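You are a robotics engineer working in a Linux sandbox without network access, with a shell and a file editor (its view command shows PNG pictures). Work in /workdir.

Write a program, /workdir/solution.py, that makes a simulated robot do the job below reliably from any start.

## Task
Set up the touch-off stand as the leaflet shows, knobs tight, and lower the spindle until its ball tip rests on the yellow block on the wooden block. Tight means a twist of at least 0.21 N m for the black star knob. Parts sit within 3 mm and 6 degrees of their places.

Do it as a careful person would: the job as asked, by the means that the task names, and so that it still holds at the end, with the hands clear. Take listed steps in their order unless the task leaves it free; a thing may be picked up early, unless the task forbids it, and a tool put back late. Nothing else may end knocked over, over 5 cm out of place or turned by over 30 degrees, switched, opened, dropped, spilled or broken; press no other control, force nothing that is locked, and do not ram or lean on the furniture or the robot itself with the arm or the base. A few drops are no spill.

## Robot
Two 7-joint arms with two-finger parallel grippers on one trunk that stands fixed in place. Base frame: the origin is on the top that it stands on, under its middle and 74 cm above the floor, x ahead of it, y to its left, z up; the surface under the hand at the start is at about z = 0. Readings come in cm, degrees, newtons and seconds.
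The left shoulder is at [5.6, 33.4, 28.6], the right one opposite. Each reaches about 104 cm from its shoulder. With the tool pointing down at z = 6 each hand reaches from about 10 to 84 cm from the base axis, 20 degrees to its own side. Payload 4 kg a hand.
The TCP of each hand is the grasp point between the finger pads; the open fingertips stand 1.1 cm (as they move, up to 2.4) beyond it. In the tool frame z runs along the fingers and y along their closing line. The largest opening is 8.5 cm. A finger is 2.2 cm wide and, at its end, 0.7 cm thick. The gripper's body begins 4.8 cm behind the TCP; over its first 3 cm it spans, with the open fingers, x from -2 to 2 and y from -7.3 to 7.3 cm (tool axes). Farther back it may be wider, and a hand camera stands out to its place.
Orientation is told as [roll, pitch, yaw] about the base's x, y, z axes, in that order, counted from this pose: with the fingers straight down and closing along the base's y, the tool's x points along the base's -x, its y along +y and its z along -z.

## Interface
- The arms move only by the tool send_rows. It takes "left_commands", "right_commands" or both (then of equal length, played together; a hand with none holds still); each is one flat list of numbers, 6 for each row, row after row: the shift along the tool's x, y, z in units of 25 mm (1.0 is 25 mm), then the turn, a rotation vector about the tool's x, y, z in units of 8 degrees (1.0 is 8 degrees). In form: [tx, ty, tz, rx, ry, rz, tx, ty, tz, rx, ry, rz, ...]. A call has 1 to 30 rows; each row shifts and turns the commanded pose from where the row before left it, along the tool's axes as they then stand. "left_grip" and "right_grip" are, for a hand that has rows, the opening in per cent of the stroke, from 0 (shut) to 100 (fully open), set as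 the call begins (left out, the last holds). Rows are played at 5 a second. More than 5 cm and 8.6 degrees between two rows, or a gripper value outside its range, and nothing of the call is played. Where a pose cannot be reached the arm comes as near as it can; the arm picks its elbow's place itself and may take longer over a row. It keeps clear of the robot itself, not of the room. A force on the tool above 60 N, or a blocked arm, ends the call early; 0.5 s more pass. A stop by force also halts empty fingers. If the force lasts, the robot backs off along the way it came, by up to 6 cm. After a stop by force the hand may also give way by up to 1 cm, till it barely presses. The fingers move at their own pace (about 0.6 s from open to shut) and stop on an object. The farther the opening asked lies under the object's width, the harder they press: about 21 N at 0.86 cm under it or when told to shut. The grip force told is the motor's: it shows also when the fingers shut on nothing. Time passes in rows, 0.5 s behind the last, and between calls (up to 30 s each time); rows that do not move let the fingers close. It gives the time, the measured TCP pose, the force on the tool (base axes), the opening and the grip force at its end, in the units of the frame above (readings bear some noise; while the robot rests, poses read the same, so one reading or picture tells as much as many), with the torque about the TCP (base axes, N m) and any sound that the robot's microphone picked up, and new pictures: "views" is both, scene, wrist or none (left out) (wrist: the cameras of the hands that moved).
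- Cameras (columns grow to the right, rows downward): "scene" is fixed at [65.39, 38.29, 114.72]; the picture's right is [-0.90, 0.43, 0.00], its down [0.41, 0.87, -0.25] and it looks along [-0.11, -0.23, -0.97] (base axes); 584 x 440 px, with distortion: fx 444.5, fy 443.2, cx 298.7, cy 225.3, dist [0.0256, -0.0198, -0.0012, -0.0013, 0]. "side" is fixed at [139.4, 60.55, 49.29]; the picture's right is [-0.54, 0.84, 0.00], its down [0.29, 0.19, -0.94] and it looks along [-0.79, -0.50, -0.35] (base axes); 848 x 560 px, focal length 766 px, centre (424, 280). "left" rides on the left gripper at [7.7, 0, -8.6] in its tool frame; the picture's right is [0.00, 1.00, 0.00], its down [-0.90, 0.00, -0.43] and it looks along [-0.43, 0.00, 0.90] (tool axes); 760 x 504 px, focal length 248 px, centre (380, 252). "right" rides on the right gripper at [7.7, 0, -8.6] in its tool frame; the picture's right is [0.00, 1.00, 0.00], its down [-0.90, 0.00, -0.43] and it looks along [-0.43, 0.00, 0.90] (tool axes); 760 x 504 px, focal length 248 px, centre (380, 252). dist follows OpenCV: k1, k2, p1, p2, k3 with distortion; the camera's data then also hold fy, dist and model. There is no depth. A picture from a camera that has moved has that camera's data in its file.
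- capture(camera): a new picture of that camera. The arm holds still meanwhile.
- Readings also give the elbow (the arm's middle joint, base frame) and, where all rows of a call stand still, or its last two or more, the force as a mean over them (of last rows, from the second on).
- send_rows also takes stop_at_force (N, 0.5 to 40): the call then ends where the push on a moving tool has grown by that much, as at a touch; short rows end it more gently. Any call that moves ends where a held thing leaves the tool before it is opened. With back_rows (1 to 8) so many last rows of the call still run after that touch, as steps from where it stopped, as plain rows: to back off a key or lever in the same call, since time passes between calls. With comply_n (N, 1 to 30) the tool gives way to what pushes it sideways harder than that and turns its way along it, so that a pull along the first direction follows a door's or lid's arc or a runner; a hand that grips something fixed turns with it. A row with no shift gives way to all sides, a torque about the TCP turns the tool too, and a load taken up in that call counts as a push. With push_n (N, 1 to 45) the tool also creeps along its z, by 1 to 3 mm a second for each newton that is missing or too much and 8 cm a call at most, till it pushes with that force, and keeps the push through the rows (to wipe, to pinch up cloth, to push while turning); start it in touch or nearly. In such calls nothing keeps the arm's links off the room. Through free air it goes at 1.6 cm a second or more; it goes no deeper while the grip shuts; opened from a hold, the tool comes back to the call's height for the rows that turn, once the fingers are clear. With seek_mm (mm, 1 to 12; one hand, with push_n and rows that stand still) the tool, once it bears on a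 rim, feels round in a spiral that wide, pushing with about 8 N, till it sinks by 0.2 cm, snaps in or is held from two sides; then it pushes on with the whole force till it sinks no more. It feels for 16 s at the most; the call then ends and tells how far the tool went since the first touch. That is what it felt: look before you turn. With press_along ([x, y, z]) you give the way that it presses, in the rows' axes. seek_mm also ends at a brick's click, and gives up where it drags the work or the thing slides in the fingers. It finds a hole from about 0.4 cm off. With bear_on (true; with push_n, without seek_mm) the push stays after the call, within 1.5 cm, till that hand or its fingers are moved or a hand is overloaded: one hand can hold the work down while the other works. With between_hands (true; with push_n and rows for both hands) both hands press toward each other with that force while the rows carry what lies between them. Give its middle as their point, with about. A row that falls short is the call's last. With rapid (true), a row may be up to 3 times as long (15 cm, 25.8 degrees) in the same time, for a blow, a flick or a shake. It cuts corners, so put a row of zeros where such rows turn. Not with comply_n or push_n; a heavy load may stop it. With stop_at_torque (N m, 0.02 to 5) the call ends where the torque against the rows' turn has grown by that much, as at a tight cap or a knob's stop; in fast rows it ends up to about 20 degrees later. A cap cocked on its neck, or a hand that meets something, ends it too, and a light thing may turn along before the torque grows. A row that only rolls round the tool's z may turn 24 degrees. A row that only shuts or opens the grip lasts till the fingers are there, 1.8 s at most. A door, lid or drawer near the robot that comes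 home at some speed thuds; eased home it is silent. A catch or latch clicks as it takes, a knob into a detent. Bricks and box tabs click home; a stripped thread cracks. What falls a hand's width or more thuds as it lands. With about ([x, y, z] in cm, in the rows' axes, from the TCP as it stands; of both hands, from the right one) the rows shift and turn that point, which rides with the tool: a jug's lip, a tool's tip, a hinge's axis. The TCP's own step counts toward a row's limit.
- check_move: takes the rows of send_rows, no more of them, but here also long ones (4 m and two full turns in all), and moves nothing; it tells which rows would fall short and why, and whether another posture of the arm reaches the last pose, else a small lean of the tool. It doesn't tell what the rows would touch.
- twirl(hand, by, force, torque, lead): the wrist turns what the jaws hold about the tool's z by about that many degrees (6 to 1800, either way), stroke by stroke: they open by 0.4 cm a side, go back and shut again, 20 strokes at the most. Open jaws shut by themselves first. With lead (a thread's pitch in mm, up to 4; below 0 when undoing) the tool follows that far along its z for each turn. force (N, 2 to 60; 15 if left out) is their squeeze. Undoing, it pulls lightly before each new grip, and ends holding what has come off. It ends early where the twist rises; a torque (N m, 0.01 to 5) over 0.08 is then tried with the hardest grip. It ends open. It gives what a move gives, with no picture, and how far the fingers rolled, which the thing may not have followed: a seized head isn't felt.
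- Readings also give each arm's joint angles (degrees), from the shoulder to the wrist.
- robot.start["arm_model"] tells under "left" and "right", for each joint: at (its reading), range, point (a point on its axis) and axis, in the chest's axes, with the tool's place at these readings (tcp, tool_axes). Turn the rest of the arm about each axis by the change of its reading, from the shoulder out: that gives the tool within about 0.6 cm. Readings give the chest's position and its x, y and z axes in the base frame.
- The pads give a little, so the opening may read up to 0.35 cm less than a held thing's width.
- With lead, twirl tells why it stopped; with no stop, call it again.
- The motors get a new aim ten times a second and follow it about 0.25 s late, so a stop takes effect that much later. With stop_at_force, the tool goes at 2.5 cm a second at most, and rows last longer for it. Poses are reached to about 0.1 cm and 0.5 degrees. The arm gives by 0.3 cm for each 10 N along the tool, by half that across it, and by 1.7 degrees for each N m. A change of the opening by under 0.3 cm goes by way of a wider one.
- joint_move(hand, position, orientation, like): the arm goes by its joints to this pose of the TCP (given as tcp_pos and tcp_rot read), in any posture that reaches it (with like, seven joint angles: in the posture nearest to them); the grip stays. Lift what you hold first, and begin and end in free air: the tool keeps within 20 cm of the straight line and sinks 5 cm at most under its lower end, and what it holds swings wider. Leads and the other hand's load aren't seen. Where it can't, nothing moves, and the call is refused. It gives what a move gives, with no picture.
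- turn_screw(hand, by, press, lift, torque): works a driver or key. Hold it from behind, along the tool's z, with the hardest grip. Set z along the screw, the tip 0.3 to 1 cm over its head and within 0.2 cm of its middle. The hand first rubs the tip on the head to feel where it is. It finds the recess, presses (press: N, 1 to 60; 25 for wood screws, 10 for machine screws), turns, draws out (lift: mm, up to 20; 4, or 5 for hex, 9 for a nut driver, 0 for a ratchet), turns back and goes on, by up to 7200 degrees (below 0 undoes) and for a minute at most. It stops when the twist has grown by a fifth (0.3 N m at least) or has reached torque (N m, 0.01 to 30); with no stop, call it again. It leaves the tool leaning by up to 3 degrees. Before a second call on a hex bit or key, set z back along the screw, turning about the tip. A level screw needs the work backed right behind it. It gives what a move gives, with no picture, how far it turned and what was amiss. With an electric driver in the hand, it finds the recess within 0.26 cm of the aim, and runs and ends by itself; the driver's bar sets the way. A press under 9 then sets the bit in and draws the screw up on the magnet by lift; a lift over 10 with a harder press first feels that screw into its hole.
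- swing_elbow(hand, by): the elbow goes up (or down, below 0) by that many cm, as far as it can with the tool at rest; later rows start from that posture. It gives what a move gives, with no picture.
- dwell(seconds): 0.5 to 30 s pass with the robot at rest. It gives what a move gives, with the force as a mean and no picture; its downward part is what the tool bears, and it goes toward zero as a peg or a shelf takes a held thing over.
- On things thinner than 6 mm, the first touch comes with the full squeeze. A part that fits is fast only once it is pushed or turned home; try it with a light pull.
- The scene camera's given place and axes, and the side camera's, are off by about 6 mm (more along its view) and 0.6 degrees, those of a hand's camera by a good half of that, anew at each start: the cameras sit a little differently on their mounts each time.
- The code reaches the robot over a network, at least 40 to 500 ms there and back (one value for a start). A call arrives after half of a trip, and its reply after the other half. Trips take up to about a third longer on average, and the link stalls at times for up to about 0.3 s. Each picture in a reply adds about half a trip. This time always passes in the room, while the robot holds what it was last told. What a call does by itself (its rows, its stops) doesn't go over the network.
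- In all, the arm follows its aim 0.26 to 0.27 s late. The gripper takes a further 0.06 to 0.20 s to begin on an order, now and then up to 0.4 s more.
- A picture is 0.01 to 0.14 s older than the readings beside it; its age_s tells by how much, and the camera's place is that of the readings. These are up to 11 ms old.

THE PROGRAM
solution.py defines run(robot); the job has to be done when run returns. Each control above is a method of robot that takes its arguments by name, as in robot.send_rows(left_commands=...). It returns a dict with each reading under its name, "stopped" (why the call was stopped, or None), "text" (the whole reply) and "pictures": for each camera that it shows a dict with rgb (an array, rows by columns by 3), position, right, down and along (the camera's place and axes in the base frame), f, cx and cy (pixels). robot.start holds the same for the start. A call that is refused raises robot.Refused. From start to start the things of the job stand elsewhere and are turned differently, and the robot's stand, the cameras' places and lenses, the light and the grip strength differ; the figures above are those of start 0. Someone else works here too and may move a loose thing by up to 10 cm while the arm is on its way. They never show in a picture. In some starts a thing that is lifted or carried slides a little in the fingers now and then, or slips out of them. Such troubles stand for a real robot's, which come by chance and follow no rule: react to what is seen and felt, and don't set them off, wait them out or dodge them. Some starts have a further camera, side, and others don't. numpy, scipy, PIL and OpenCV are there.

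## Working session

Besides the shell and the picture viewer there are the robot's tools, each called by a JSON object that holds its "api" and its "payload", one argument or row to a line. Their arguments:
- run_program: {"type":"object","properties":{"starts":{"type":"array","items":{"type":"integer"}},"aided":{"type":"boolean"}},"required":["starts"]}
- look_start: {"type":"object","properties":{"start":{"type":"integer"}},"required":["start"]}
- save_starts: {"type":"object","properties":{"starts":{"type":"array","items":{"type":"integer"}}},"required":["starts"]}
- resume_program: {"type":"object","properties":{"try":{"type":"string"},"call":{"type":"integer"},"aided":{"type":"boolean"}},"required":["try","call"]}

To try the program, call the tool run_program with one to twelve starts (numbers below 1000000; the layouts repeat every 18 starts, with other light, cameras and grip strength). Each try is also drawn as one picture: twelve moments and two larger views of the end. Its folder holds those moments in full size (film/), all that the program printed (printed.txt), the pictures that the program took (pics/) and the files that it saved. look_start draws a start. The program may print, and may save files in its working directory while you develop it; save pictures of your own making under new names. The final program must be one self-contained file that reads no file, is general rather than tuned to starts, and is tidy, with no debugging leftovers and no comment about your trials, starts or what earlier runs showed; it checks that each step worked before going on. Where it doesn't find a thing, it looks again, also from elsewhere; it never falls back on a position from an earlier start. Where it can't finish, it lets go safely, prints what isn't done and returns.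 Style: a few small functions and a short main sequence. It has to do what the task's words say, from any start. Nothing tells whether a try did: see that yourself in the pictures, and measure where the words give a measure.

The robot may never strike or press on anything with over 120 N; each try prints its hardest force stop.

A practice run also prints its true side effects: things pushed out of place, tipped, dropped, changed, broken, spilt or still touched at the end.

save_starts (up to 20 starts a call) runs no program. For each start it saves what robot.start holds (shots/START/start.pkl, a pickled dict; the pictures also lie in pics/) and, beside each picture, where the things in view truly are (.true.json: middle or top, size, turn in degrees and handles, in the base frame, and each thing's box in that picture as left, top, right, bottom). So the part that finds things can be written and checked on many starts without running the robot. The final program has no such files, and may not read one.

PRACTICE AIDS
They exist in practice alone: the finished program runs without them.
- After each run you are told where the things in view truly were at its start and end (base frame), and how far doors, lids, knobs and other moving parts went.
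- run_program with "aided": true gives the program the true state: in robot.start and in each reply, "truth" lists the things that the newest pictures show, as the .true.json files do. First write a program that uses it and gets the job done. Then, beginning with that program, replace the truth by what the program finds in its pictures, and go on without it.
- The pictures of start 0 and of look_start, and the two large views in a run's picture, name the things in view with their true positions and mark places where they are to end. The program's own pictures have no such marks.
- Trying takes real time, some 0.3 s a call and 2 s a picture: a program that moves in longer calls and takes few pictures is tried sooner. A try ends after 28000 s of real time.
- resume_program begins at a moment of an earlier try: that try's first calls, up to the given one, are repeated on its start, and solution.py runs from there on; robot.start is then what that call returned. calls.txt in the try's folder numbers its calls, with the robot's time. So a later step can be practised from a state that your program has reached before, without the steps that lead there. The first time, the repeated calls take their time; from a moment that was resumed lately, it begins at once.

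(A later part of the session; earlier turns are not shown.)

{"api": "run_program", "payload": {
  "starts": [112,113,114,115,116,117,118,119,120,121,122,123]
}}

```text
start 112: the program ran to its end; ended at 834 s after 209 calls; force stops 0; side effects: none; picture: runs/017_start112/film.png
truly, at the start (base frame, cm): small wooden block middle [31.0, -11.7, 2.1], turned 106.0 degrees; yellow setting block middle [24.7, 5.5, 1.2], turned 166.0 degrees; blue bridge middle [38.0, -28.0, 0.8], turned 11.0 degrees; brass guide bushing middle [93.8, 4.6, 1.6], turned 70.0 degrees; bench spindle middle [73.3, -31.6, 1.8], turned 44.0 degrees; black star knob middle [96.3, -2.9, 1.2], turned -145.0 degrees; black star knob middle [65.7, -20.3, 1.2], turned -151.0 degrees; touch-off leaflet middle [55.4, 19.1, 13.3], turned 17.0 degrees
truly, at the end (base frame, cm): small wooden block middle [60.0, -9.5, 3.5], turned -180.0 degrees; yellow setting block middle [60.0, -9.4, 6.2], turned -179.0 degrees; blue bridge middle [60.0, -9.5, 12.6], turned 0.0 degrees; brass guide bushing middle [60.0, -9.4, 12.8], turned 73.0 degrees; bench spindle middle [60.0, -9.5, 13.8], turned 137.0 degrees; black star knob middle [68.8, -9.5, 14.6], turned -68.0 degrees; black star knob middle [51.2, -9.5, 14.6], turned -141.0 degrees
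[150 t506/480] picked second knob right tilt 0 width 2.96 off [ 0.07  0.   -0.1   0.    0.    0.  ]
  [153 t512/488] gauge 0.47 0.58 0.65 0.58 0.62 slid [0. 0. 0.] ry -0.0 
      stop 157 send_rows stopped in row 9 (right hand): the force on the tool changed by as muc [68.8, -9.53, 17.22] [-0.4, -1.0, 0.4] [0.09, 0.06, -0.02] []
  [157 t521/494] lowered True off [ 0.16 -0.03 -0.04 -0.    0.1   0.  ] tool tilt 0
      twirl 159 970.0 6 None [68.83, -9.46, 16.96] [28.5, 58.3, 28.0, 39.4, -24.0, 85.3, -156.2] []
      twirl 160 720.0 5 None [68.78, -9.51, 16.81] [28.0, 58.8, 26.3, 38.2, -22.3, 86.0, -157.1] []
      twirl 161 450.0 5 the twist at the wrist rose to the torque asked for [68.79, -9.49, 16.78] [21.2, 57.9, 2.1, 37.9, -1.4, 84.0, -27.6] []
  [163 t705/654] == installed second knob True cpu 31
the left arm finds no way
the left arm finds no way
the left arm finds no way
the left arm finds no way
  [168 t724/677] recognise bushing merit 0.87 shown 1.00 moved [-0.01 -0.12  0.  ] tilt 0
  [168 t724/677] study bushing [93.85  4.67  1.55] 
  [175 t740/689] picked bushing left tilt 37 width 5.09 off [ 0.05  0.    0.01  0.   -0.1   0.  ]
  [178 t744/696] gauge 0.52 0.66 0.65 0.66 0.61 slid [ 0.01 -0.   -0.01] ry -0.3 
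      stop 182 send_rows stopped in row 13 (left hand): the force on the tool changed by as muc [58.64, -9.08, 15.72] [0.9, 0.0, -0.1] [-0.07, 0.02, -0.02] []
  [182 t753/706] lowered True off [ 0.   -0.01  0.26 -0.4  -0.08 -0.45] tool tilt 38
  [185 t758/711] seated? bushing True 0.59 [-0.   -0.   -0.05 -0.05  0.49  0.33] 
  [185 t758/711] == installed bushing True cpu 40
the left arm finds no way
the left arm finds no way
the left arm finds no way
the left arm finds no way
  [190 t779/737] recognise spindle merit 0.75 shown 1.00 moved [-0.08  0.01  0.  ] tilt 90
  [190 t779/737] study spindle [ 73.32 -31.59   1.82] 
  [197 t794/748] picked spindle right tilt 21 width 3.6 off [ 0.05  0.    0.04  0.   -0.14 -0.  ]
  [200 t804/761] gauge 0.23 0.24 0.19 0.11 0.16 slid [-0. -0.  0.] ry 0.0 
      stop 204 send_rows stopped in row 30 (right hand): the force on the tool changed by as mu [58.84, -10.66, 17.08] [0.3, 0.0, -3.2] [-0.02, 0.01, 0.03] []
  [204 t817/773] lowered True off [ 0.05 -0.02 -0.03 -0.08 -0.14  0.07] tool tilt 75
  [207 t823/779] seated? spindle True 0.65 [ 0.07  0.11 -0.05  1.21 -0.68  0.  ] 
  [207 t823/779] == installed spindle True cpu 51
The stand is set up and the spindle rests on the block.
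  [209 t834/786] end 13:22:20

start 113: the program ran to its end; ended at 880 s after 233 calls; force stops 0; side effects: none; picture: runs/017_start113/film.png
truly, at the start (base frame, cm): small wooden block middle [34.3, -23.3, 2.1], turned -157.0 degrees; yellow setting block middle [24.6, -33.3, 1.2], turned -11.0 degrees; blue bridge middle [18.9, -7.2, 0.8], turned 2.0 degrees; brass guide bushing middle [64.2, 1.7, 1.6], turned -126.0 degrees; bench spindle middle [52.4, -22.1, 1.8], turned 60.0 degrees; black star knob middle [74.2, 0.2, 1.2], turned -159.0 degrees; black star knob middle [94.2, -7.2, 1.2], turned -51.0 degrees; touch-off leaflet middle [44.4, 21.2, 13.3], turned 4.0 degrees
truly, at the end (base frame, cm): small wooden block middle [50.0, -9.5, 3.5], turned -180.0 degrees; yellow setting block middle [50.1, -9.6, 6.2], turned 0.0 degrees; blue bridge middle [50.0, -9.5, 12.6], turned 0.0 degrees; brass guide bushing middle [50.0, -9.5, 12.8], turned -126.0 degrees; bench spindle middle [50.1, -9.4, 13.8], turned 58.0 degrees; black star knob middle [41.2, -9.5, 14.6], turned -106.0 degrees; black star knob middle [58.8, -9.5, 14.6], turned 4.0 degrees
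 (right hand): the force on the tool changed by as muc [58.78, -9.65, 17.27] [-2.4, -0.7, 0.7] [0.02, -0.05, -0.04] []
  [177 t586/564] lowered True off [ 0.13  0.   -0.06  0.42  0.3  -0.38] tool tilt 1
      twirl 179 970.0 6 None [58.8, -9.49, 16.94] [43.4, 46.4, 39.8, 70.2, -29.0, 72.9, -164.1] []
      twirl 180 720.0 5 None [58.82, -9.5, 16.83] [42.7, 46.2, 38.4, 70.1, -28.0, 72.6, -164.7] []
      twirl 181 450.0 5 the twist at the wrist rose to the torque asked for [58.78, -9.49, 16.79] [26.6, 42.7, 5.4, 69.3, -3.9, 68.1, -44.4] []
  [183 t776/736] == installed second knob True cpu 57
  [186 t780/743] recognise bushing merit 0.79 shown 1.00 moved [0.01 0.08 0.  ] tilt 0
  [186 t780/743] study bushing [64.18  1.72  1.55] 
  [193 t796/756] picked bushing right tilt 1 width 5.08 off [-0.05  0.   -0.06  0.    0.2   0.  ]
  [196 t800/761] gauge 0.60 0.70 0.75 0.73 0.74 slid [ 0.    0.   -0.04] ry -1.4 
      stop 200 send_rows stopped in row 13 (right hand): the force on the tool changed by as mu [49.9, -9.53, 15.52] [-0.7, 0.5, 0.2] [-0.08, 0.05, -0.01] []
  [200 t809/772] lowered True off [ 0.01  0.03  0.05 -0.1  -0.04 -0.2 ] tool tilt 2
  [203 t814/778] seated? bushing True 0.72 [-0.    0.01  0.12 -0.01  0.29  0.  ] 
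  [203 t814/778] == installed bushing True cpu 59
  [207 t821/787] recognise spindle merit 0.69 shown 1.00 moved [-0.09 -0.06  0.  ] tilt 90
  [207 t821/787] study spindle [ 52.35 -21.99   1.82] 
  [214 t836/799] picked spindle right tilt 38 width 3.56 off [-0.05 -0.   -0.06  0.   -0.2  -0.  ]
  [217 t843/808] gauge 0.62 0.62 0.57 0.63 0.41 slid [ 0. -0.  0.] ry -0.0 
      stop 221 send_rows stopped in row 21 (right hand): the force on the tool changed by as mu [49.65, -8.63, 19.54] [-2.9, -1.1, -2.5] [0.01, 0.12, -0.04] []
  [221 t853/818] lowered True off [ 0.07  0.06  2.27 -0.37 -0.2  -0.18] tool tilt 53
  [222 t853/819] gauge 0.56 0.60 0.42 0.61 0.38 slid [0. 0. 0.] ry -0.0 
the spindle did not come home
  [225 t858/828] gauge 0.62 0.62 0.41 0.64 0.43 slid [ 0. -0.  0.] ry 0.0 
      stop 229 send_rows stopped in row 30 (right hand): the force on the tool changed by as mu [49.56, -8.54, 17.13] [1.0, -2.0, -2.0] [-0.06, -0.01, -0.02] []
  [229 t870/842] lowered True off [ 0.07  0.06 -0.14 -0.18 -0.1  -0.14] tool tilt 52
  [232 t876/847] seated? spindle True 0.53 [-0.33  0.04 -0.02  0.42  1.44 -0.  ] 
  [232 t876/847] == installed spindle True cpu 63
The stand is set up and the spindle rests on the block.
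  [233 t880/849] end 13:22:38

start 114: the program ran to its end; ended at 805 s after 190 calls; force stops 0; side effects: none; picture: runs/017_start114/film.png
truly, at the start (base frame, cm): small wooden block middle [52.5, -22.2, 2.1], turned 168.0 degrees; yellow setting block middle [38.4, -21.4, 1.2], turned -90.0 degrees; blue bridge middle [22.9, -23.6, 0.8], turned -106.0 degrees; brass guide bushing middle [40.7, -5.8, 1.6], turned -32.0 degrees; bench spindle middle [76.7, -1.6, 1.8], turned -147.0 degrees; black star knob middle [72.9, -22.1, 1.2], turned 172.0 degrees; black star knob middle [63.5, -22.0, 1.2], turned -31.0 degrees; touch-off leaflet middle [53.0, 17.4, 13.3], turned -1.0 degrees
truly, at the end (base frame, cm): small wooden block middle [60.0, -9.4, 3.5], turned -180.0 degrees; yellow setting block middle [60.0, -9.4, 6.2], turned 1.0 degrees; blue bridge middle [60.0, -9.5, 12.6], turned 180.0 degrees; brass guide bushing middle [60.0, -9.5, 12.8], turned -74.0 degrees; bench spindle middle [60.0, -9.5, 13.8], turned -84.0 degrees; black star knob middle [68.8, -9.5, 14.6], turned 173.0 degrees; black star knob middle [51.2, -9.5, 14.6], turned 3.0 degrees
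78] recognise bushing merit 0.82 shown 1.00 moved [-0.07 -0.07  0.  ] tilt 0
  [132 t656/578] study bushing [40.48 -5.77  1.55] 
  [139 t672/591] picked bushing right tilt 7 width 4.92 off [-0.07  0.   -0.09  0.    0.2   0.  ]
  [142 t676/598] gauge 0.63 0.65 0.76 0.72 0.76 slid [-0.    0.   -0.01] ry -0.5 
      stop 146 send_rows stopped in row 14 (right hand): the force on the tool changed by as mu [59.9, -9.49, 15.62] [-0.6, -0.8, 0.4] [0.04, 0.0, 0.0] []
  [146 t686/608] lowered True off [ 0.09  0.05  0.09  0.   -0.02  0.06] tool tilt 7
  [149 t691/613] seated? bushing True 0.71 [-0.02  0.08  0.13 -0.3   0.26  0.  ] 
  [149 t691/613] == installed bushing True cpu 24
the left arm finds no way
the left arm finds no way
the left arm finds no way
the left arm finds no way
  [153 t717/650] recognise spindle merit 0.80 shown 1.00 moved [ 0.35 -0.05  0.  ] tilt 90
  [153 t717/650] study spindle [76.74 -1.43  1.82] 
  [160 t735/667] picked spindle right tilt 33 width 3.55 off [-0.12  0.    0.04  0.    0.05  0.  ]
  [163 t741/677] gauge 0.29 0.13 0.23 0.12 0.11 slid [0.03 0.   0.02] ry 0.7 
      stop 167 send_rows stopped in row 20 (right hand): the force on the tool changed by as mu [60.39, -10.91, 20.1] [-0.2, -0.4, -5.4] [-0.17, 0.03, 0.0] []
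  [167 t753/690] lowered True off [-0.03 -0.06  2.49 -0.2   0.06  0.01] tool tilt 61
  [168 t753/692] gauge 0.47 0.50 0.47 0.49 0.53 slid [ 0.  0. -0.] ry -0.0 
the spindle did not come home
  [171 t758/702] gauge 0.26 0.14 0.26 0.11 0.26 slid [0. 0. 0.] ry -0.0 
      stop 175 send_rows stopped in row 20 (right hand): the force on the tool changed by as mu [60.3, -10.79, 20.21] [0.2, -0.2, -2.2] [-0.02, -0.03, -0.03] []
  [175 t770/715] lowered True off [-0.05 -0.04  2.6  -0.39  0.16 -0.04] tool tilt 61
  [176 t770/717] gauge 0.45 0.49 0.47 0.49 0.46 slid [0. 0. 0.] ry -0.0 
the spindle did not come home
  [179 t776/726] gauge 0.33 0.15 0.22 0.10 0.24 slid [ 0.  0. -0.] ry -0.0 
      stop 183 send_rows stopped in row 29 (right hand): the force on the tool changed by as mu [60.37, -10.93, 17.71] [1.0, -0.6, -2.7] [-0.08, -0.02, -0.02] []
  [183 t789/742] lowered True off [ 0.15 -0.05  0.11 -0.34 -0.24  0.34] tool tilt 61
  [186 t796/748] seated? spindle False 0.23 [ 0.04 -0.01  0.03 -0.11  0.77  0.  ] 
  [189 t801/754] seated? spindle True 0.64 [ 0.18  0.18 -0.1   1.17 -0.87  0.  ] 
  [189 t801/754] == installed spindle True cpu 45
The stand is set up and the spindle rests on the block.
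  [190 t805/757] end 13:21:03

start 115: the program ran to its end; ended at 817 s after 219 calls; force stops 0; side effects: none; picture: runs/017_start115/film.png
truly, at the start (base frame, cm): small wooden block middle [67.4, 18.6, 2.1], turned -100.0 degrees; yellow setting block middle [70.0, 32.9, 1.2], turned 139.0 degrees; blue bridge middle [90.6, 4.1, 0.8], turned 130.0 degrees; brass guide bushing middle [19.2, -0.8, 1.6], turned 118.0 degrees; bench spindle middle [54.6, 20.1, 1.8], turned 146.0 degrees; black star knob middle [16.0, 13.4, 1.2], turned 85.0 degrees; black star knob middle [39.4, -0.5, 1.2], turned -14.0 degrees; touch-off leaflet middle [56.3, -14.2, 13.3], turned 180.0 degrees
truly, at the end (base frame, cm): small wooden block middle [50.0, 9.5, 3.5], turned 180.0 degrees; yellow setting block middle [50.0, 9.6, 6.2], turned -180.0 degrees; blue bridge middle [50.0, 9.5, 12.6], turned 180.0 degrees; brass guide bushing middle [50.1, 9.5, 12.8], turned 165.0 degrees; bench spindle middle [50.1, 9.6, 13.8], turned 139.0 degrees; black star knob middle [58.8, 9.5, 14.6], turned 125.0 degrees; black star knob middle [41.2, 9.5, 14.6], turned 12.0 degrees
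pu 28
      REFUSED 154 joint_move it found no way there; nothing moved
  [158 t517/509] recognise second knob merit 0.76 shown 1.00 moved [ 0.    0.02 -0.  ] tilt 0
  [158 t517/509] study second knob [39.34 -0.5   1.15] 
  [165 t532/520] picked second knob left tilt 0 width 3.15 off [-0.02  0.   -0.15  0.   -0.1   0.  ]
  [168 t535/525] gauge 0.45 0.70 0.67 0.70 0.61 slid [-0. -0.  0.] ry -0.0 
      stop 172 send_rows stopped in row 8 (left hand): the force on the tool changed by as much [41.16, 9.48, 17.3] [-0.1, 0.2, 0.5] [0.01, 0.0, 0.02] []
  [172 t544/531] lowered True off [-0.03  0.01 -0.01 -0.1  -0.1  -0.1 ] tool tilt 0
      twirl 174 1030.0 6 None [41.17, 9.57, 16.92] [-8.1, 43.7, -70.2, 102.2, 45.5, 67.5, 173.5] []
      twirl 175 720.0 5 None [41.19, 9.52, 16.69] [-8.1, 43.6, -69.1, 101.8, 44.2, 66.8, 175.2] []
      twirl 176 397.0 5 the twist at the wrist rose to the torque asked for [41.22, 9.5, 16.59] [21.9, 25.8, -16.0, 102.8, 8.4, 52.6, 6.3] []
  [178 t729/692] == installed second knob True cpu 30
  [181 t736/701] recognise bushing merit 0.87 shown 1.00 moved [0.09 0.01 0.  ] tilt 0
  [181 t736/701] study bushing [19.19 -0.83  1.55] 
  [188 t751/715] picked bushing left tilt 7 width 4.92 off [ 0.    0.   -0.05 -0.    0.1  -0.  ]
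  [191 t754/721] gauge 0.76 0.79 0.79 0.78 0.78 slid [-0.  0.  0.] ry -0.0 
      stop 195 send_rows stopped in row 13 (left hand): the force on the tool changed by as muc [50.15, 9.53, 15.62] [-0.4, 0.1, 0.4] [0.01, -0.02, -0.02] []
  [195 t763/732] lowered True off [ 0.04  0.03  0.13 -0.   -0.3  -0.28] tool tilt 7
  [198 t768/738] seated? bushing True 0.71 [-0.09 -0.01  0.12 -0.1  -0.54 -0.  ] 
  [198 t768/738] == installed bushing True cpu 33
  [201 t774/746] recognise spindle merit 0.72 shown 1.00 moved [ 0.04 -0.12  0.  ] tilt 90
  [201 t774/746] study spindle [48.74 29.1   1.82] 
  [208 t789/759] picked spindle left tilt 45 width 3.56 off [-0.    0.   -0.03  0.   -0.2   0.  ]
  [211 t796/770] gauge 0.45 0.25 0.38 0.21 0.31 slid [ 0.06  0.   -0.06] ry 0.8 
      stop 215 send_rows stopped in row 30 (left hand): the force on the tool changed by as muc [49.68, 8.91, 17.37] [0.3, 0.8, -3.2] [-0.05, -0.01, 0.0] []
  [215 t808/784] lowered True off [-0.11  0.05  0.04  0.14  0.14 -0.02] tool tilt 44
  [218 t814/792] seated? spindle True 0.67 [ 0.03  0.05 -0.01  0.61 -0.42  0.56] 
  [218 t814/792] == installed spindle True cpu 37
The stand is set up and the spindle rests on the block.
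  [219 t817/794] end 13:21:39

start 116: the program ran to its end; ended at 922 s after 251 calls; force stops 0; side effects: none; picture: runs/017_start116/film.png
truly, at the start (base frame, cm): small wooden block middle [68.1, -22.7, 2.1], turned 4.0 degrees; yellow setting block middle [22.2, -18.6, 1.2], turned -1.0 degrees; blue bridge middle [37.8, -15.3, 0.8], turned 123.0 degrees; brass guide bushing middle [92.3, -6.5, 1.6], turned 163.0 degrees; bench spindle middle [62.1, 6.0, 1.8], turned 65.0 degrees; black star knob middle [83.7, -4.2, 1.2], turned 34.0 degrees; black star knob middle [67.0, 7.2, 1.5], turned -152.0 degrees; touch-off leaflet middle [64.2, 19.1, 13.3], turned -9.0 degrees
truly, at the end (base frame, cm): small wooden block middle [60.1, -9.5, 3.5], turned 0.0 degrees; yellow setting block middle [60.1, -9.5, 6.2], turned 1.0 degrees; blue bridge middle [60.0, -9.5, 12.6], turned 180.0 degrees; brass guide bushing middle [60.1, -9.4, 12.8], turned 146.0 degrees; bench spindle middle [60.0, -9.4, 13.8], turned 93.0 degrees; black star knob middle [51.2, -9.5, 14.6], turned -38.0 degrees; black star knob middle [68.8, -9.5, 14.6], turned -123.0 degrees
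  0.1   0.07 -0.32  0.18] tool tilt 50
  [185 t610/584] laid down
  [190 t620/595] recognise second knob merit 0.73 shown 1.00 moved [-0.03 -0.06 -0.1 ] tilt 0
  [190 t620/595] study second knob [27.98  5.93  1.15] 
  [197 t634/608] picked second knob right tilt 0 width 3.21 off [ 0.01  0.   -0.07 -0.    0.3  -0.  ]
  [199 t638/615] gauge 0.68 0.67 0.67 0.68 0.66 slid [0. 0. 0.] ry -0.0 
      stop 203 send_rows stopped in row 10 (right hand): the force on the tool changed by as mu [68.8, -9.5, 17.24] [-1.3, 0.3, 0.3] [0.04, 0.01, -0.02] []
  [203 t647/623] lowered True off [-0.    0.01  0.01  0.   -0.   -0.  ] tool tilt 0
      twirl 205 940.0 6 None [68.78, -9.5, 16.9] [29.0, 58.2, 27.9, 39.9, -23.1, 84.8, -156.2] []
      twirl 206 720.0 5 None [68.84, -9.54, 16.67] [27.7, 58.9, 25.6, 38.2, -21.7, 85.9, -156.9] []
      twirl 207 475.0 5 the twist at the wrist rose to the torque asked for [68.81, -9.51, 16.52] [23.0, 58.0, 8.3, 38.2, -6.5, 84.0, -60.2] []
  [209 t833/785] == installed second knob True cpu 67
  [212 t838/791] recognise bushing merit 0.86 shown 1.00 moved [-0.02  0.04  0.  ] tilt 0
  [212 t838/791] study bushing [92.29 -6.49  1.55] 
  [219 t853/801] picked bushing right tilt 38 width 5.0 off [ 0.1   0.   -0.03  0.    0.    0.  ]
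  [222 t858/808] gauge 0.68 0.72 0.71 0.74 0.74 slid [ 0.  0. -0.] ry -0.0 
      stop 226 send_rows stopped in row 13 (right hand): the force on the tool changed by as mu [59.55, -9.28, 15.74] [-0.7, 0.2, 0.7] [-0.03, 0.01, -0.03] []
  [226 t866/814] lowered True off [ 0.03 -0.09  0.39  0.   -0.3   0.08] tool tilt 37
  [229 t871/819] seated? bushing True 0.64 [ 0.04  0.08 -0.04 -0.12 -0.26  0.  ] 
  [229 t871/819] == installed bushing True cpu 68
  [233 t880/830] recognise spindle merit 0.76 shown 1.00 moved [-0.02  0.04  0.  ] tilt 90
  [233 t880/830] study spindle [ 28.02 -14.98   1.82] 
  [240 t895/840] picked spindle right tilt 45 width 3.53 off [-0.15  0.   -0.08 -0.    0.1   0.  ]
  [243 t902/848] gauge 0.40 0.71 0.54 0.72 0.45 slid [ 0.02  0.   -0.02] ry 0.7 
      stop 247 send_rows stopped in row 30 (right hand): the force on the tool changed by as mu [59.62, -8.76, 17.37] [-0.4, 0.0, -3.2] [0.02, 0.04, 0.01] []
  [247 t913/857] lowered True off [0.05 0.1  0.04 0.36 0.17 0.03] tool tilt 44
  [250 t919/863] seated? spindle True 0.52 [ 0.01 -0.01 -0.   -0.1  -0.15  0.42] 
  [250 t919/863] == installed spindle True cpu 72
The stand is set up and the spindle rests on the block.
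  [251 t922/865] end 13:23:38

start 117: the program ran to its end; ended at 752 s after 187 calls; force stops 0; side effects: none; picture: runs/017_start117/film.png
truly, at the start (base frame, cm): small wooden block middle [35.5, 52.1, 2.1], turned -149.0 degrees; yellow setting block middle [16.3, 43.1, 1.2], turned -134.0 degrees; blue bridge middle [27.4, 28.1, 0.8], turned -164.0 degrees; brass guide bushing middle [9.7, -4.2, 1.6], turned -166.0 degrees; bench spindle middle [38.2, 1.6, 1.8], turned -141.0 degrees; black star knob middle [28.6, -15.9, 1.2], turned -147.0 degrees; black star knob middle [34.2, -22.9, 1.2], turned -142.0 degrees; touch-off leaflet middle [55.7, 7.8, 13.3], turned -82.0 degrees
truly, at the end (base frame, cm): small wooden block middle [25.5, 5.0, 3.5], turned 90.0 degrees; yellow setting block middle [25.5, 4.9, 6.2], turned 90.0 degrees; blue bridge middle [25.5, 5.0, 12.6], turned -90.0 degrees; brass guide bushing middle [25.5, 5.0, 12.8], turned -90.0 degrees; bench spindle middle [25.6, 5.0, 13.8], turned -120.0 degrees; black star knob middle [25.5, 13.8, 14.6], turned -165.0 degrees; black star knob middle [25.5, -3.8, 14.6], turned -101.0 degrees
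5.4, 35.8] []
  [123 t445/427] == installed first knob True cpu 31
  [126 t451/434] recognise second knob merit 0.78 shown 1.00 moved [0.07 0.01 0.  ] tilt 0
  [126 t451/434] study second knob [ 34.25 -22.93   1.15] 
  [133 t465/445] picked second knob left tilt 0 width 2.96 off [-0.08  0.    0.09 -0.   -0.2  -0.  ]
  [135 t468/450] gauge 0.57 0.68 0.56 0.68 0.58 slid [ 0.  0. -0.] ry -0.0 
      stop 139 send_rows stopped in row 8 (left hand): the force on the tool changed by as much [25.48, -3.79, 17.31] [0.7, -1.5, -0.1] [-0.03, 0.02, 0.0] []
  [139 t476/457] lowered True off [ 0.05  0.01  0.24 -0.1  -0.1  -0.1 ] tool tilt 0
      twirl 141 960.0 6 None [25.49, -3.82, 17.02] [17.5, 48.5, -78.3, 103.2, 50.8, 72.2, 175.3] []
      twirl 142 900.0 6 None [25.51, -3.76, 16.69] [17.3, 49.7, -79.2, 103.5, 51.9, 72.8, 175.2] []
      twirl 143 285.0 4 the twist at the wrist rose to the torque asked for [25.48, -3.8, 16.66] [30.2, 31.6, -46.6, 103.8, 27.4, 56.2, 72.7] []
  [145 t658/611] == installed second knob True cpu 32
  [148 t664/619] recognise bushing merit 0.82 shown 1.00 moved [0.03 0.11 0.  ] tilt 0
  [148 t664/619] study bushing [ 9.68 -4.18  1.55] 
  [155 t678/632] picked bushing left tilt 8 width 4.94 off [ 0.03  0.   -0.04  0.    0.    0.  ]
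  [158 t682/638] gauge 0.62 0.70 0.71 0.69 0.66 slid [ 0.01  0.   -0.07] ry 0.3 
      stop 162 send_rows stopped in row 12 (left hand): the force on the tool changed by as muc [25.51, 5.08, 15.64] [-0.3, -1.6, 0.2] [0.01, 0.02, -0.02] []
  [162 t691/648] lowered True off [0.   0.04 0.22 0.1  0.04 0.34] tool tilt 7
  [165 t695/654] seated? bushing True 0.74 [-0.01  0.    0.11 -0.03  0.08  0.  ] 
  [165 t695/654] == installed bushing True cpu 35
  [169 t711/670] recognise spindle merit 0.82 shown 1.00 moved [-0.14 -0.01  0.  ] tilt 90
  [169 t711/670] study spindle [38.1   1.58  1.82] 
  [176 t726/680] picked spindle right tilt 15 width 3.59 off [ 0.05  0.   -0.06  0.   -0.    0.  ]
  [179 t732/689] gauge 0.52 0.50 0.50 0.52 0.52 slid [-0.  0.  0.] ry -0.0 
      stop 183 send_rows stopped in row 29 (right hand): the force on the tool changed by as mu [26.55, 4.43, 16.93] [0.2, 0.0, -4.5] [-0.04, -0.05, -0.03] []
  [183 t743/700] lowered True off [-0.01 -0.04  0.08 -0.    0.    0.15] tool tilt 75
  [186 t748/706] seated? spindle True 0.49 [ 0.04  0.02 -0.01 -0.14 -0.13  0.  ] 
  [186 t748/706] == installed spindle True cpu 39
The stand is set up and the spindle rests on the block.
  [187 t752/709] end 13:21:06

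start 118: the program ran to its end; ended at 822 s after 207 calls; force stops 0; side effects: none; picture: runs/017_start118/film.png
truly, at the start (base frame, cm): small wooden block middle [66.4, 24.3, 2.1], turned 29.0 degrees; yellow setting block middle [80.6, 23.6, 1.2], turned -111.0 degrees; blue bridge middle [91.8, 6.7, 0.8], turned 68.0 degrees; brass guide bushing middle [18.1, 11.7, 1.6], turned -120.0 degrees; bench spindle middle [38.2, 22.5, 1.8], turned -149.0 degrees; black star knob middle [26.6, 1.9, 1.2], turned -68.0 degrees; black star knob middle [9.8, 7.8, 1.2], turned 106.0 degrees; touch-off leaflet middle [43.9, -20.6, 13.3], turned 169.0 degrees
truly, at the end (base frame, cm): small wooden block middle [50.0, 9.5, 3.5], turned 0.0 degrees; yellow setting block middle [50.0, 9.5, 6.2], turned -180.0 degrees; blue bridge middle [50.0, 9.5, 12.6], turned 0.0 degrees; brass guide bushing middle [50.0, 9.5, 12.8], turned -164.0 degrees; bench spindle middle [50.0, 9.4, 13.8], turned -119.0 degrees; black star knob middle [58.8, 9.5, 14.6], turned 22.0 degrees; black star knob middle [41.2, 9.5, 14.6], turned 44.0 degrees
9, -5.8, 69.5, 4.7, 67.6, 10.7] []
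  [143 t492/479] == installed first knob True cpu 24
  [147 t501/487] recognise second knob merit 0.77 shown 1.00 moved [0.05 0.06 0.  ] tilt 0
  [147 t501/487] study second knob [9.74 7.79 1.15] 
  [154 t518/499] picked second knob right tilt 0 width 3.16 off [-0.    0.   -0.04  0.   -0.1   0.  ]
  [156 t521/503] gauge 0.46 0.55 0.58 0.54 0.55 slid [-0.  0.  0.] ry -0.0 
      stop 160 send_rows stopped in row 9 (right hand): the force on the tool changed by as muc [41.2, 9.52, 17.2] [-0.7, 0.1, 1.0] [0.0, 0.05, 0.01] []
  [160 t530/509] lowered True off [ 0.   -0.02 -0.    0.   -0.    0.1 ] tool tilt 0
      twirl 162 830.0 6 None [41.19, 9.5, 16.94] [68.0, 41.0, 32.3, 77.8, -22.6, 66.5, -173.6] []
      twirl 163 720.0 5 None [41.17, 9.48, 16.75] [68.9, 41.9, 33.9, 77.0, -23.2, 67.8, -173.2] []
      twirl 164 578.0 6 the twist at the wrist rose to the torque asked for [41.17, 9.5, 16.47] [44.0, 39.4, -11.7, 77.7, 9.1, 62.4, -12.8] []
  [166 t724/663] == installed second knob True cpu 25
  [169 t730/670] recognise bushing merit 0.89 shown 1.00 moved [-0.06 -0.   -0.  ] tilt 0
  [169 t730/670] study bushing [18.01 11.64  1.55] 
  [176 t746/683] picked bushing right tilt 0 width 4.94 off [0.   0.   0.05 0.   0.1  0.  ]
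  [179 t751/689] gauge 0.76 0.75 0.77 0.75 0.77 slid [0. 0. 0.] ry -0.0 
      stop 183 send_rows stopped in row 13 (right hand): the force on the tool changed by as mu [49.95, 9.49, 15.51] [-0.6, -0.5, -0.1] [0.02, -0.01, 0.01] []
  [183 t760/701] lowered True off [ 0.05  0.01  0.11  0.   -0.1   0.02] tool tilt 0
  [186 t766/706] seated? bushing True 0.76 [ 0.04  0.02  0.08 -0.2   0.02  0.  ] 
  [186 t766/706] == installed bushing True cpu 28
  [189 t775/715] recognise spindle merit 0.82 shown 1.00 moved [-0.   -0.02  0.  ] tilt 90
  [189 t775/715] study spindle [38.19 22.58  1.82] 
  [196 t791/727] picked spindle right tilt 15 width 3.55 off [ 0.06  0.   -0.15  0.    0.1   0.  ]
  [199 t798/738] gauge 0.40 0.41 0.39 0.42 0.42 slid [0. 0. 0.] ry 0.0 
      stop 203 send_rows stopped in row 29 (right hand): the force on the tool changed by as mu [50.58, 8.41, 16.95] [-0.2, 0.8, -3.0] [-0.03, -0.06, -0.01] []
  [203 t810/751] lowered True off [-0.01  0.05  0.08  0.08 -0.    0.11] tool tilt 75
  [206 t817/758] seated? spindle True 0.47 [ 0.1   0.05  0.04 -0.64 -0.87 -0.  ] 
  [206 t817/758] == installed spindle True cpu 31
The stand is set up and the spindle rests on the block.
  [207 t822/762] end 13:21:25

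start 119: the program ran to its end; ended at 980 s after 228 calls; force stops 0; side effects: none; picture: runs/017_start119/film.png
truly, at the start (base frame, cm): small wooden block middle [22.5, 6.3, 2.1], turned 159.0 degrees; yellow setting block middle [6.7, 9.6, 1.2], turned 32.0 degrees; blue bridge middle [44.1, 14.3, 0.8], turned 1.0 degrees; brass guide bushing middle [17.5, -49.2, 1.6], turned -18.0 degrees; bench spindle middle [14.5, -14.7, 1.8], turned -135.0 degrees; black star knob middle [34.5, -40.4, 1.2], turned 173.0 degrees; black star knob middle [37.9, -19.0, 1.2], turned -31.0 degrees; touch-off leaflet middle [54.9, -18.3, 13.3], turned -94.0 degrees
truly, at the end (base frame, cm): small wooden block middle [25.5, -15.0, 3.5], turned 90.0 degrees; yellow setting block middle [25.5, -15.0, 6.2], turned 91.0 degrees; blue bridge middle [25.5, -15.0, 12.6], turned -90.0 degrees; brass guide bushing middle [25.5, -15.0, 12.8], turned 98.0 degrees; bench spindle middle [25.5, -15.1, 13.8], turned -69.0 degrees; black star knob middle [25.5, -23.8, 14.6], turned -84.0 degrees; black star knob middle [25.5, -6.2, 14.6], turned 21.0 degrees
econd knob [ 29.63 -45.5    1.15] tilt 0 
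  [168 t650/620] recognise second knob merit 0.77 shown 1.00 moved [-0.05  0.07  0.  ] tilt 0
  [168 t650/620] study second knob [ 29.57 -45.43   1.15] 
  [175 t668/635] picked second knob right tilt 0 width 2.97 off [ 0.08  0.   -0.08  0.    0.4   0.  ]
  [177 t672/641] gauge 0.52 0.56 0.57 0.56 0.58 slid [0. 0. 0.] ry 0.0 
      stop 181 send_rows stopped in row 8 (right hand): the force on the tool changed by as muc [25.49, -23.78, 17.6] [-0.4, -0.5, 0.9] [0.02, 0.0, 0.01] []
  [181 t682/652] lowered True off [ 0.05 -0.05  0.01 -0.2  -0.2  -0.1 ] tool tilt 0
      twirl 183 940.0 6 None [25.48, -23.82, 17.26] [10.9, -0.6, -13.1, 136.1, -0.8, 44.1, -153.8] []
      twirl 184 720.0 5 None [25.51, -23.75, 16.96] [10.0, 0.2, -14.5, 136.2, -0.4, 43.5, -155.0] []
      twirl 185 475.0 5 the twist at the wrist rose to the torque asked for [25.49, -23.81, 16.7] [10.1, 0.3, -14.6, 136.7, 0.0, 42.6, -48.1] []
  [187 t870/823] == installed second knob True cpu 31
  [190 t876/829] recognise bushing merit 0.89 shown 1.00 moved [0.03 0.   0.  ] tilt 0
  [190 t876/829] study bushing [ 17.49 -49.27   1.55] 
  [197 t894/839] picked bushing right tilt 15 width 5.05 off [ 0.09  0.    0.03  0.   -0.2   0.  ]
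  [200 t900/846] gauge 0.71 0.79 0.67 0.79 0.69 slid [-0.01  0.   -0.03] ry -0.3 
      stop 204 send_rows stopped in row 11 (right hand): the force on the tool changed by as mu [25.55, -14.69, 15.73] [-0.3, 0.1, 0.5] [0.01, 0.06, -0.01] []
  [204 t911/855] lowered True off [ 0.   -0.07  0.39 -0.1  -0.3  -0.08] tool tilt 15
  [207 t916/861] seated? bushing True 0.77 [-0.04  0.04  0.06 -0.51 -0.68 -0.  ] 
  [207 t916/861] == installed bushing True cpu 33
  [210 t930/872] recognise spindle merit 0.80 shown 1.00 moved [-0.08  0.04  0.  ] tilt 90
  [210 t930/872] study spindle [ 14.47 -14.72   1.82] 
  [217 t948/884] picked spindle right tilt 27 width 3.54 off [ 0.07  0.   -0.    0.   -0.24  0.  ]
  [220 t956/896] gauge 0.56 0.64 0.64 0.60 0.62 slid [-0.01  0.   -0.  ] ry 0.1 
      stop 224 send_rows stopped in row 29 (right hand): the force on the tool changed by as mu [26.7, -16.23, 17.28] [0.4, 0.3, -3.2] [-0.04, -0.04, -0.01] []
  [224 t969/912] lowered True off [-0.    0.02  0.06 -0.11  0.1   0.07] tool tilt 68
  [227 t976/920] seated? spindle True 0.54 [ 0.28 -0.01 -0.08 -0.08 -0.71 -0.  ] 
  [227 t976/920] == installed spindle True cpu 36
The stand is set up and the spindle rests on the block.
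  [228 t980/924] end 13:24:15

start 120: the program ran to its end; ended at 1082 s after 349 calls; force stops 0; side effects: none; picture: runs/017_start120/film.png
truly, at the start (base frame, cm): small wooden block middle [72.5, 25.2, 2.1], turned 117.0 degrees; yellow setting block middle [74.6, 11.9, 1.2], turned -25.0 degrees; blue bridge middle [88.4, 0.0, 0.8], turned -67.0 degrees; brass guide bushing middle [17.6, -1.6, 1.6], turned -17.0 degrees; bench spindle middle [13.3, 15.6, 1.8], turned -113.0 degrees; black star knob middle [31.4, -6.2, 1.2], turned 36.0 degrees; black star knob middle [25.6, 5.4, 1.2], turned -99.0 degrees; touch-off leaflet middle [55.5, -20.1, 13.3], turned 179.0 degrees
truly, at the end (base frame, cm): small wooden block middle [50.0, 9.5, 3.5], turned 0.0 degrees; yellow setting block middle [50.0, 9.6, 6.2], turned 0.0 degrees; blue bridge middle [50.0, 9.6, 12.6], turned 0.0 degrees; brass guide bushing middle [50.0, 9.6, 12.8], turned 129.0 degrees; bench spindle middle [50.0, 9.6, 13.8], turned -3.0 degrees; black star knob middle [58.8, 9.5, 14.6], turned 108.0 degrees; black star knob middle [41.2, 9.5, 14.6], turned -68.0 degrees
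 295 joint_move it found no way there; nothing moved
the right arm finds no way
      REFUSED 296 joint_move it found no way there; nothing moved
      REFUSED 297 joint_move it found no way there; nothing moved
      REFUSED 298 joint_move it found no way there; nothing moved
the right arm finds no way
      REFUSED 299 joint_move it found no way there; nothing moved
      REFUSED 301 joint_move it found no way there; nothing moved
      REFUSED 302 joint_move it found no way there; nothing moved
the right arm finds no way
      REFUSED 303 joint_move it found no way there; nothing moved
      REFUSED 304 joint_move it found no way there; nothing moved
      REFUSED 305 joint_move it found no way there; nothing moved
the right arm finds no way
      REFUSED 306 joint_move it found no way there; nothing moved
      REFUSED 307 joint_move it found no way there; nothing moved
      REFUSED 308 joint_move it found no way there; nothing moved
the right arm finds no way
      REFUSED 309 joint_move it found no way there; nothing moved
      REFUSED 311 joint_move it found no way there; nothing moved
      REFUSED 312 joint_move it found no way there; nothing moved
the right arm finds no way
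      REFUSED 313 joint_move it found no way there; nothing moved
  [316 t1002/1013] gauge 0.64 0.65 0.57 0.66 0.54 slid [0. 0. 0.] ry 0.0 
      stop 320 send_rows stopped in row 7 (right hand): the force on the tool changed by as muc [9.31, 10.92, 2.85] [-0.9, -0.4, -3.1] [-0.09, 0.14, 0.02] []
  [320 t1011/1023] lowered True off [-0.01 -0.02  0.07  0.12  0.19 -0.1 ] tool tilt 9
  [322 t1016/1027] laid down
  [327 t1030/1042] recognise spindle merit 0.74 shown 1.00 moved [ 0.11 -0.36  0.01] tilt 90
  [327 t1030/1042] study spindle [13.03 12.64  1.82] 
  [334 t1046/1055] picked spindle left tilt 17 width 3.54 off [-0.01 -0.   -0.06 -0.   -0.11  0.  ]
  [337 t1052/1064] gauge -0.04 -0.05 -0.01 0.02 0.02 slid [-0.  0. -0.] ry 0.0 
      stop 341 send_rows stopped in row 28 (left hand): the force on the tool changed by as muc [50.49, 11.28, 16.87] [-1.5, 1.8, -3.6] [0.15, 0.07, -0.05] []
  [341 t1065/1081] lowered True off [-0.03 -0.04  0.02 -0.08  0.09  0.13] tool tilt 83
  [344 t1071/1088] seated? spindle False 0.29 [-0.06  0.05  0.04  1.3   0.14 -0.  ] 
  [348 t1078/1094] seated? spindle True 0.55 [-0.05  0.08  0.02  0.86 -0.14 -0.  ] 
  [348 t1078/1094] == installed spindle True cpu 62
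The stand is set up and the spindle rests on the block.
  [349 t1082/1097] end 13:26:40

start 121: the program ran to its end; ended at 746 s after 174 calls; force stops 0; side effects: none; picture: runs/017_start121/film.png
truly, at the start (base frame, cm): small wooden block middle [22.6, 33.1, 2.1], turned -35.0 degrees; yellow setting block middle [24.5, 44.1, 1.2], turned 141.0 degrees; blue bridge middle [39.5, 44.2, 0.8], turned 72.0 degrees; brass guide bushing middle [11.9, 1.1, 1.6], turned 145.0 degrees; bench spindle middle [8.4, 15.6, 1.8], turned 93.0 degrees; black star knob middle [36.7, -19.2, 1.2], turned 104.0 degrees; black star knob middle [15.0, -8.2, 1.2], turned -32.0 degrees; touch-off leaflet middle [48.8, 9.5, 13.3], turned -87.0 degrees
truly, at the end (base frame, cm): small wooden block middle [25.4, 10.0, 3.5], turned -90.0 degrees; yellow setting block middle [25.4, 10.0, 6.2], turned 90.0 degrees; blue bridge middle [25.5, 10.0, 12.6], turned -90.0 degrees; brass guide bushing middle [25.5, 10.0, 12.8], turned 178.0 degrees; bench spindle middle [25.5, 10.0, 13.8], turned 176.0 degrees; black star knob middle [25.5, 1.2, 14.6], turned 82.0 degrees; black star knob middle [25.5, 18.8, 14.6], turned 46.0 degrees
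nd knob merit 0.78 shown 1.00 moved [-0.02  0.25 -0.  ] tilt 0
  [111 t418/392] study second knob [ 36.73 -19.2    1.15] 
  [118 t433/403] picked second knob left tilt 0 width 3.17 off [ 0.04 -0.    0.08  0.   -0.2   0.  ]
  [120 t435/408] gauge 0.51 0.57 0.62 0.57 0.47 slid [0.   0.   0.01] ry -0.3 
      stop 124 send_rows stopped in row 9 (left hand): the force on the tool changed by as much [25.45, 1.17, 17.05] [0.7, -0.7, 1.0] [0.08, 0.02, 0.01] []
  [124 t446/416] lowered True off [ 0.05 -0.02 -0.04 -0.1  -0.   -0.  ] tool tilt 0
      twirl 126 860.0 6 None [25.54, 1.2, 16.87] [8.3, 53.2, -89.2, 110.8, 54.9, 76.2, 175.4] []
      twirl 127 720.0 5 None [25.49, 1.16, 16.68] [9.3, 52.5, -87.9, 110.6, 54.6, 76.0, 175.3] []
      twirl 128 578.0 6 the twist at the wrist rose to the torque asked for [25.52, 1.22, 16.58] [30.6, 23.4, -35.8, 111.4, 16.4, 50.3, 22.2] []
  [130 t642/559] == installed second knob True cpu 23
      posture differs 132 [43.  1.  1. 83. -3. 79.  1.] [33.7, 1.3, -8.7, 83.1, -2.8, 79.0, 0.8]
  [135 t653/571] recognise bushing merit 0.85 shown 1.00 moved [-0.03 -0.1   0.  ] tilt 0
  [135 t653/571] study bushing [11.9   1.06  1.55] 
  [142 t669/581] picked bushing right tilt 8 width 4.89 off [ 0.05  0.    0.01  0.   -0.3   0.  ]
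  [145 t673/588] gauge 0.83 0.84 0.84 0.84 0.82 slid [0. 0. 0.] ry -0.0 
      stop 149 send_rows stopped in row 13 (right hand): the force on the tool changed by as mu [25.59, 10.14, 15.61] [0.3, -0.6, 0.6] [-0.02, 0.05, 0.01] []
  [149 t682/597] lowered True off [ 0.02  0.01  0.18 -0.2  -0.1  -0.06] tool tilt 8
  [152 t687/602] seated? bushing True 0.77 [-0.02  0.02  0.07 -0.23 -0.36  0.  ] 
  [152 t687/602] == installed bushing True cpu 27
  [156 t699/617] recognise spindle merit 0.82 shown 1.00 moved [ 0.03 -0.01  0.  ] tilt 90
  [156 t699/617] study spindle [ 8.35 15.64  1.82] 
  [163 t713/631] picked spindle right tilt 22 width 3.58 off [-0.07 -0.   -0.04 -0.   -0.    0.  ]
  [166 t724/644] gauge 0.51 0.52 0.50 0.53 0.48 slid [-0. -0. -0.] ry -0.0 
      stop 170 send_rows stopped in row 29 (right hand): the force on the tool changed by as mu [26.24, 9.34, 17.14] [-0.5, -0.9, -3.4] [0.01, -0.03, 0.06] []
  [170 t735/657] lowered True off [ 0.01  0.02  0.02 -0.12 -0.5  -0.06] tool tilt 67
  [173 t741/663] seated? spindle True 0.53 [-0.1  -0.01 -0.01 -0.26  1.01 -0.  ] 
  [173 t741/663] == installed spindle True cpu 30
The stand is set up and the spindle rests on the block.
  [174 t746/666] end 13:19:52

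start 122: the program ran to its end; ended at 893 s after 220 calls; force stops 0; side effects: none; picture: runs/017_start122/film.png
truly, at the start (base frame, cm): small wooden block middle [6.8, 13.0, 2.1], turned 163.0 degrees; yellow setting block middle [19.6, 16.5, 1.2], turned 14.0 degrees; blue bridge middle [36.2, 28.8, 0.8], turned -24.0 degrees; brass guide bushing middle [34.7, -40.8, 1.6], turned -125.0 degrees; bench spindle middle [37.3, -22.4, 1.8], turned 138.0 degrees; black star knob middle [13.8, -1.4, 1.2], turned 141.0 degrees; black star knob middle [25.3, -41.7, 1.2], turned 144.0 degrees; touch-off leaflet middle [52.5, -2.4, 13.3], turned -96.0 degrees
truly, at the end (base frame, cm): small wooden block middle [25.5, -5.0, 3.5], turned 90.0 degrees; yellow setting block middle [25.5, -5.0, 6.2], turned -90.0 degrees; blue bridge middle [25.5, -5.0, 12.6], turned -90.0 degrees; brass guide bushing middle [25.5, -5.0, 12.8], turned -35.0 degrees; bench spindle middle [25.6, -5.0, 13.8], turned 107.0 degrees; black star knob middle [25.5, 3.8, 14.6], turned 152.0 degrees; black star knob middle [25.5, -13.8, 14.6], turned -33.0 degrees
4 the twist at the wrist rose to the torque asked for [25.44, -13.76, 16.56] [100.8, 12.8, 66.5, 130.0, -16.1, 46.1, -55.5] []
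  [162 t756/670] == installed second knob True cpu 28
  [165 t765/679] recognise bushing merit 0.90 shown 1.00 moved [ 0.16 -0.18  0.  ] tilt 0
  [165 t765/679] study bushing [ 34.73 -40.91   1.55] 
  [172 t782/692] picked bushing right tilt 7 width 5.09 off [-0.02 -0.   -0.04  0.    0.1  -0.  ]
  [174 t786/698] gauge 0.66 0.68 0.77 0.70 0.72 slid [-0.   -0.   -0.03] ry -0.2 
      stop 178 send_rows stopped in row 13 (right hand): the force on the tool changed by as mu [25.54, -4.85, 15.59] [0.8, 0.1, -1.6] [0.04, 0.05, -0.06] []
  [178 t796/707] lowered True off [ 0.09 -0.    0.14  0.3  -0.01 -0.03] tool tilt 7
  [181 t801/713] seated? bushing True 0.68 [-0.09  0.07  0.1  -0.7  -0.46 -0.  ] 
  [181 t801/713] == installed bushing True cpu 31
  [186 t814/725] recognise spindle merit 0.84 shown 0.94 moved [-0.08 -0.    0.  ] tilt 90
  [186 t814/725] study spindle [ 37.29 -22.38   1.82] 
  [193 t831/738] picked spindle left tilt 30 width 3.58 off [ 0.05  0.   -0.11  0.   -0.2   0.  ]
  [196 t838/750] gauge 0.54 0.53 0.46 0.52 0.39 slid [0. 0. 0.] ry 0.0 
      stop 200 send_rows stopped in row 20 (left hand): the force on the tool changed by as muc [26.36, -4.46, 19.63] [-0.1, 0.6, -4.5] [0.02, -0.02, -0.01] []
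  [200 t848/761] lowered True off [ 0.05 -0.08  2.46  0.    0.1  -0.09] tool tilt 60
  [201 t848/763] gauge 0.60 0.59 0.43 0.61 0.52 slid [ 0.  0. -0.] ry 0.0 
the spindle did not come home
  [204 t854/771] gauge 0.55 0.55 0.53 0.50 0.42 slid [0. 0. 0.] ry 0.0 
      stop 208 send_rows stopped in row 20 (left hand): the force on the tool changed by as muc [26.36, -4.48, 19.61] [-0.1, 1.4, -2.7] [0.06, -0.04, 0.0] []
  [208 t864/781] lowered True off [-0.08 -0.03  2.44  0.1   0.1   0.38] tool tilt 60
  [209 t864/783] gauge 0.57 0.57 0.42 0.60 0.54 slid [-0.  0. -0.] ry 0.0 
the spindle did not come home
  [212 t871/792] gauge 0.54 0.54 0.54 0.51 0.43 slid [0. 0. 0.] ry -0.0 
      stop 216 send_rows stopped in row 29 (left hand): the force on the tool changed by as muc [26.51, -4.5, 17.2] [-0.2, -1.1, -2.8] [0.0, -0.02, -0.01] []
  [216 t883/804] lowered True off [ 0.1   0.03  0.03 -0.   -0.   -0.09] tool tilt 60
  [219 t889/812] seated? spindle True 0.57 [-0.09  0.26 -0.06  1.01 -0.51 -0.  ] 
  [219 t889/812] == installed spindle True cpu 35
The stand is set up and the spindle rests on the block.
  [220 t893/814] end 13:22:22

start 123: the program ran to its end; ended at 771 s after 202 calls; force stops 0; side effects: none; picture: runs/017_start123/film.png
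truly, at the start (base frame, cm): small wooden block middle [20.7, 54.0, 2.1], turned 7.0 degrees; yellow setting block middle [14.6, 21.4, 1.2], turned -162.0 degrees; blue bridge middle [29.6, 34.0, 0.8], turned 112.0 degrees; brass guide bushing middle [36.1, 6.2, 1.6], turned 81.0 degrees; bench spindle middle [19.9, -29.9, 1.8], turned 128.0 degrees; black star knob middle [14.3, -14.6, 1.2], turned 150.0 degrees; black star knob middle [29.5, -32.6, 1.2], turned -173.0 degrees; touch-off leaflet middle [51.9, 3.7, 13.3], turned -93.0 degrees
truly, at the end (base frame, cm): small wooden block middle [25.5, 5.1, 3.5], turned -90.0 degrees; yellow setting block middle [25.5, 5.1, 6.2], turned -90.0 degrees; blue bridge middle [25.5, 5.0, 12.6], turned 90.0 degrees; brass guide bushing middle [25.5, 4.9, 12.8], turned 53.0 degrees; bench spindle middle [25.6, 4.9, 13.8], turned -177.0 degrees; black star knob middle [25.5, 13.8, 14.6], turned 153.0 degrees; black star knob middle [25.5, -3.8, 14.6], turned 144.0 degrees
87, 16.74] [39.1, 27.3, -31.0, 103.7, 15.7, 53.2, 18.9] []
  [141 t650/581] == installed second knob True cpu 26
  [145 t657/591] recognise bushing merit 0.78 shown 1.00 moved [-0.11  0.03  0.  ] tilt 0
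  [145 t657/591] study bushing [36.04  6.27  1.55] 
  [152 t672/604] picked bushing left tilt 0 width 5.03 off [ 0.    0.    0.04  0.   -0.    0.  ]
  [155 t674/609] gauge 0.69 0.76 0.76 0.78 0.76 slid [ 0.    0.   -0.07] ry 0.4 
      stop 159 send_rows stopped in row 13 (left hand): the force on the tool changed by as muc [25.49, 4.99, 15.5] [0.6, -0.1, 0.2] [0.01, -0.02, -0.01] []
  [159 t682/619] lowered True off [-0.02 -0.03  0.16 -0.1  -0.1   0.1 ] tool tilt 0
  [162 t687/624] seated? bushing True 0.75 [ 0.02 -0.01  0.09  0.    0.34 -0.  ] 
  [162 t687/624] == installed bushing True cpu 29
  [165 t697/636] recognise spindle merit 0.83 shown 1.00 moved [ 0.06 -0.04  0.  ] tilt 90
  [165 t697/636] study spindle [ 19.94 -29.84   1.82] 
  [172 t711/647] picked spindle left tilt 38 width 3.59 off [-0.04  0.   -0.06  0.    0.2   0.  ]
  [175 t718/656] gauge 0.65 0.66 0.69 0.67 0.66 slid [0. 0. 0.] ry 0.0 
      stop 179 send_rows stopped in row 20 (left hand): the force on the tool changed by as muc [25.04, 4.36, 19.88] [0.0, -1.5, -4.1] [-0.02, 0.07, -0.01] []
  [179 t727/665] lowered True off [0.11 0.11 2.53 0.06 0.1  0.18] tool tilt 52
  [180 t727/669] gauge 0.15 0.10 0.15 0.09 0.13 slid [ 0.  0. -0.] ry -0.0 
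the spindle did not come home
  [183 t733/677] gauge 0.64 0.67 0.68 0.68 0.67 slid [0. 0. 0.] ry -0.0 
      stop 187 send_rows stopped in row 20 (left hand): the force on the tool changed by as muc [25.17, 4.37, 19.88] [-0.4, -0.7, -4.9] [-0.02, 0.03, -0.03] []
  [187 t742/684] lowered True off [0.03 0.01 2.53 0.12 0.2  0.16] tool tilt 52
  [188 t742/686] gauge 0.39 0.40 0.37 0.39 0.36 slid [-0.  0.  0.] ry -0.0 
the spindle did not come home
  [191 t747/692] gauge 0.65 0.68 0.67 0.66 0.67 slid [0. 0. 0.] ry -0.0 
      stop 195 send_rows stopped in row 29 (left hand): the force on the tool changed by as muc [25.03, 4.15, 17.41] [0.3, 0.2, -3.2] [-0.06, 0.01, 0.02] []
  [195 t758/703] lowered True off [ 0.08  0.01  0.06  0.06 -0.   -0.12] tool tilt 52
  [198 t764/710] seated? spindle False 0.21 [ 0.15 -0.12 -0.08 -1.52 -0.75 -0.  ] 
  [201 t768/714] seated? spindle True 0.67 [-0.01 -0.09 -0.07 -1.12  0.7  -0.  ] 
  [201 t768/714] == installed spindle True cpu 36
The stand is set up and the spindle rests on the block.
  [202 t771/717] end 13:21:03
```

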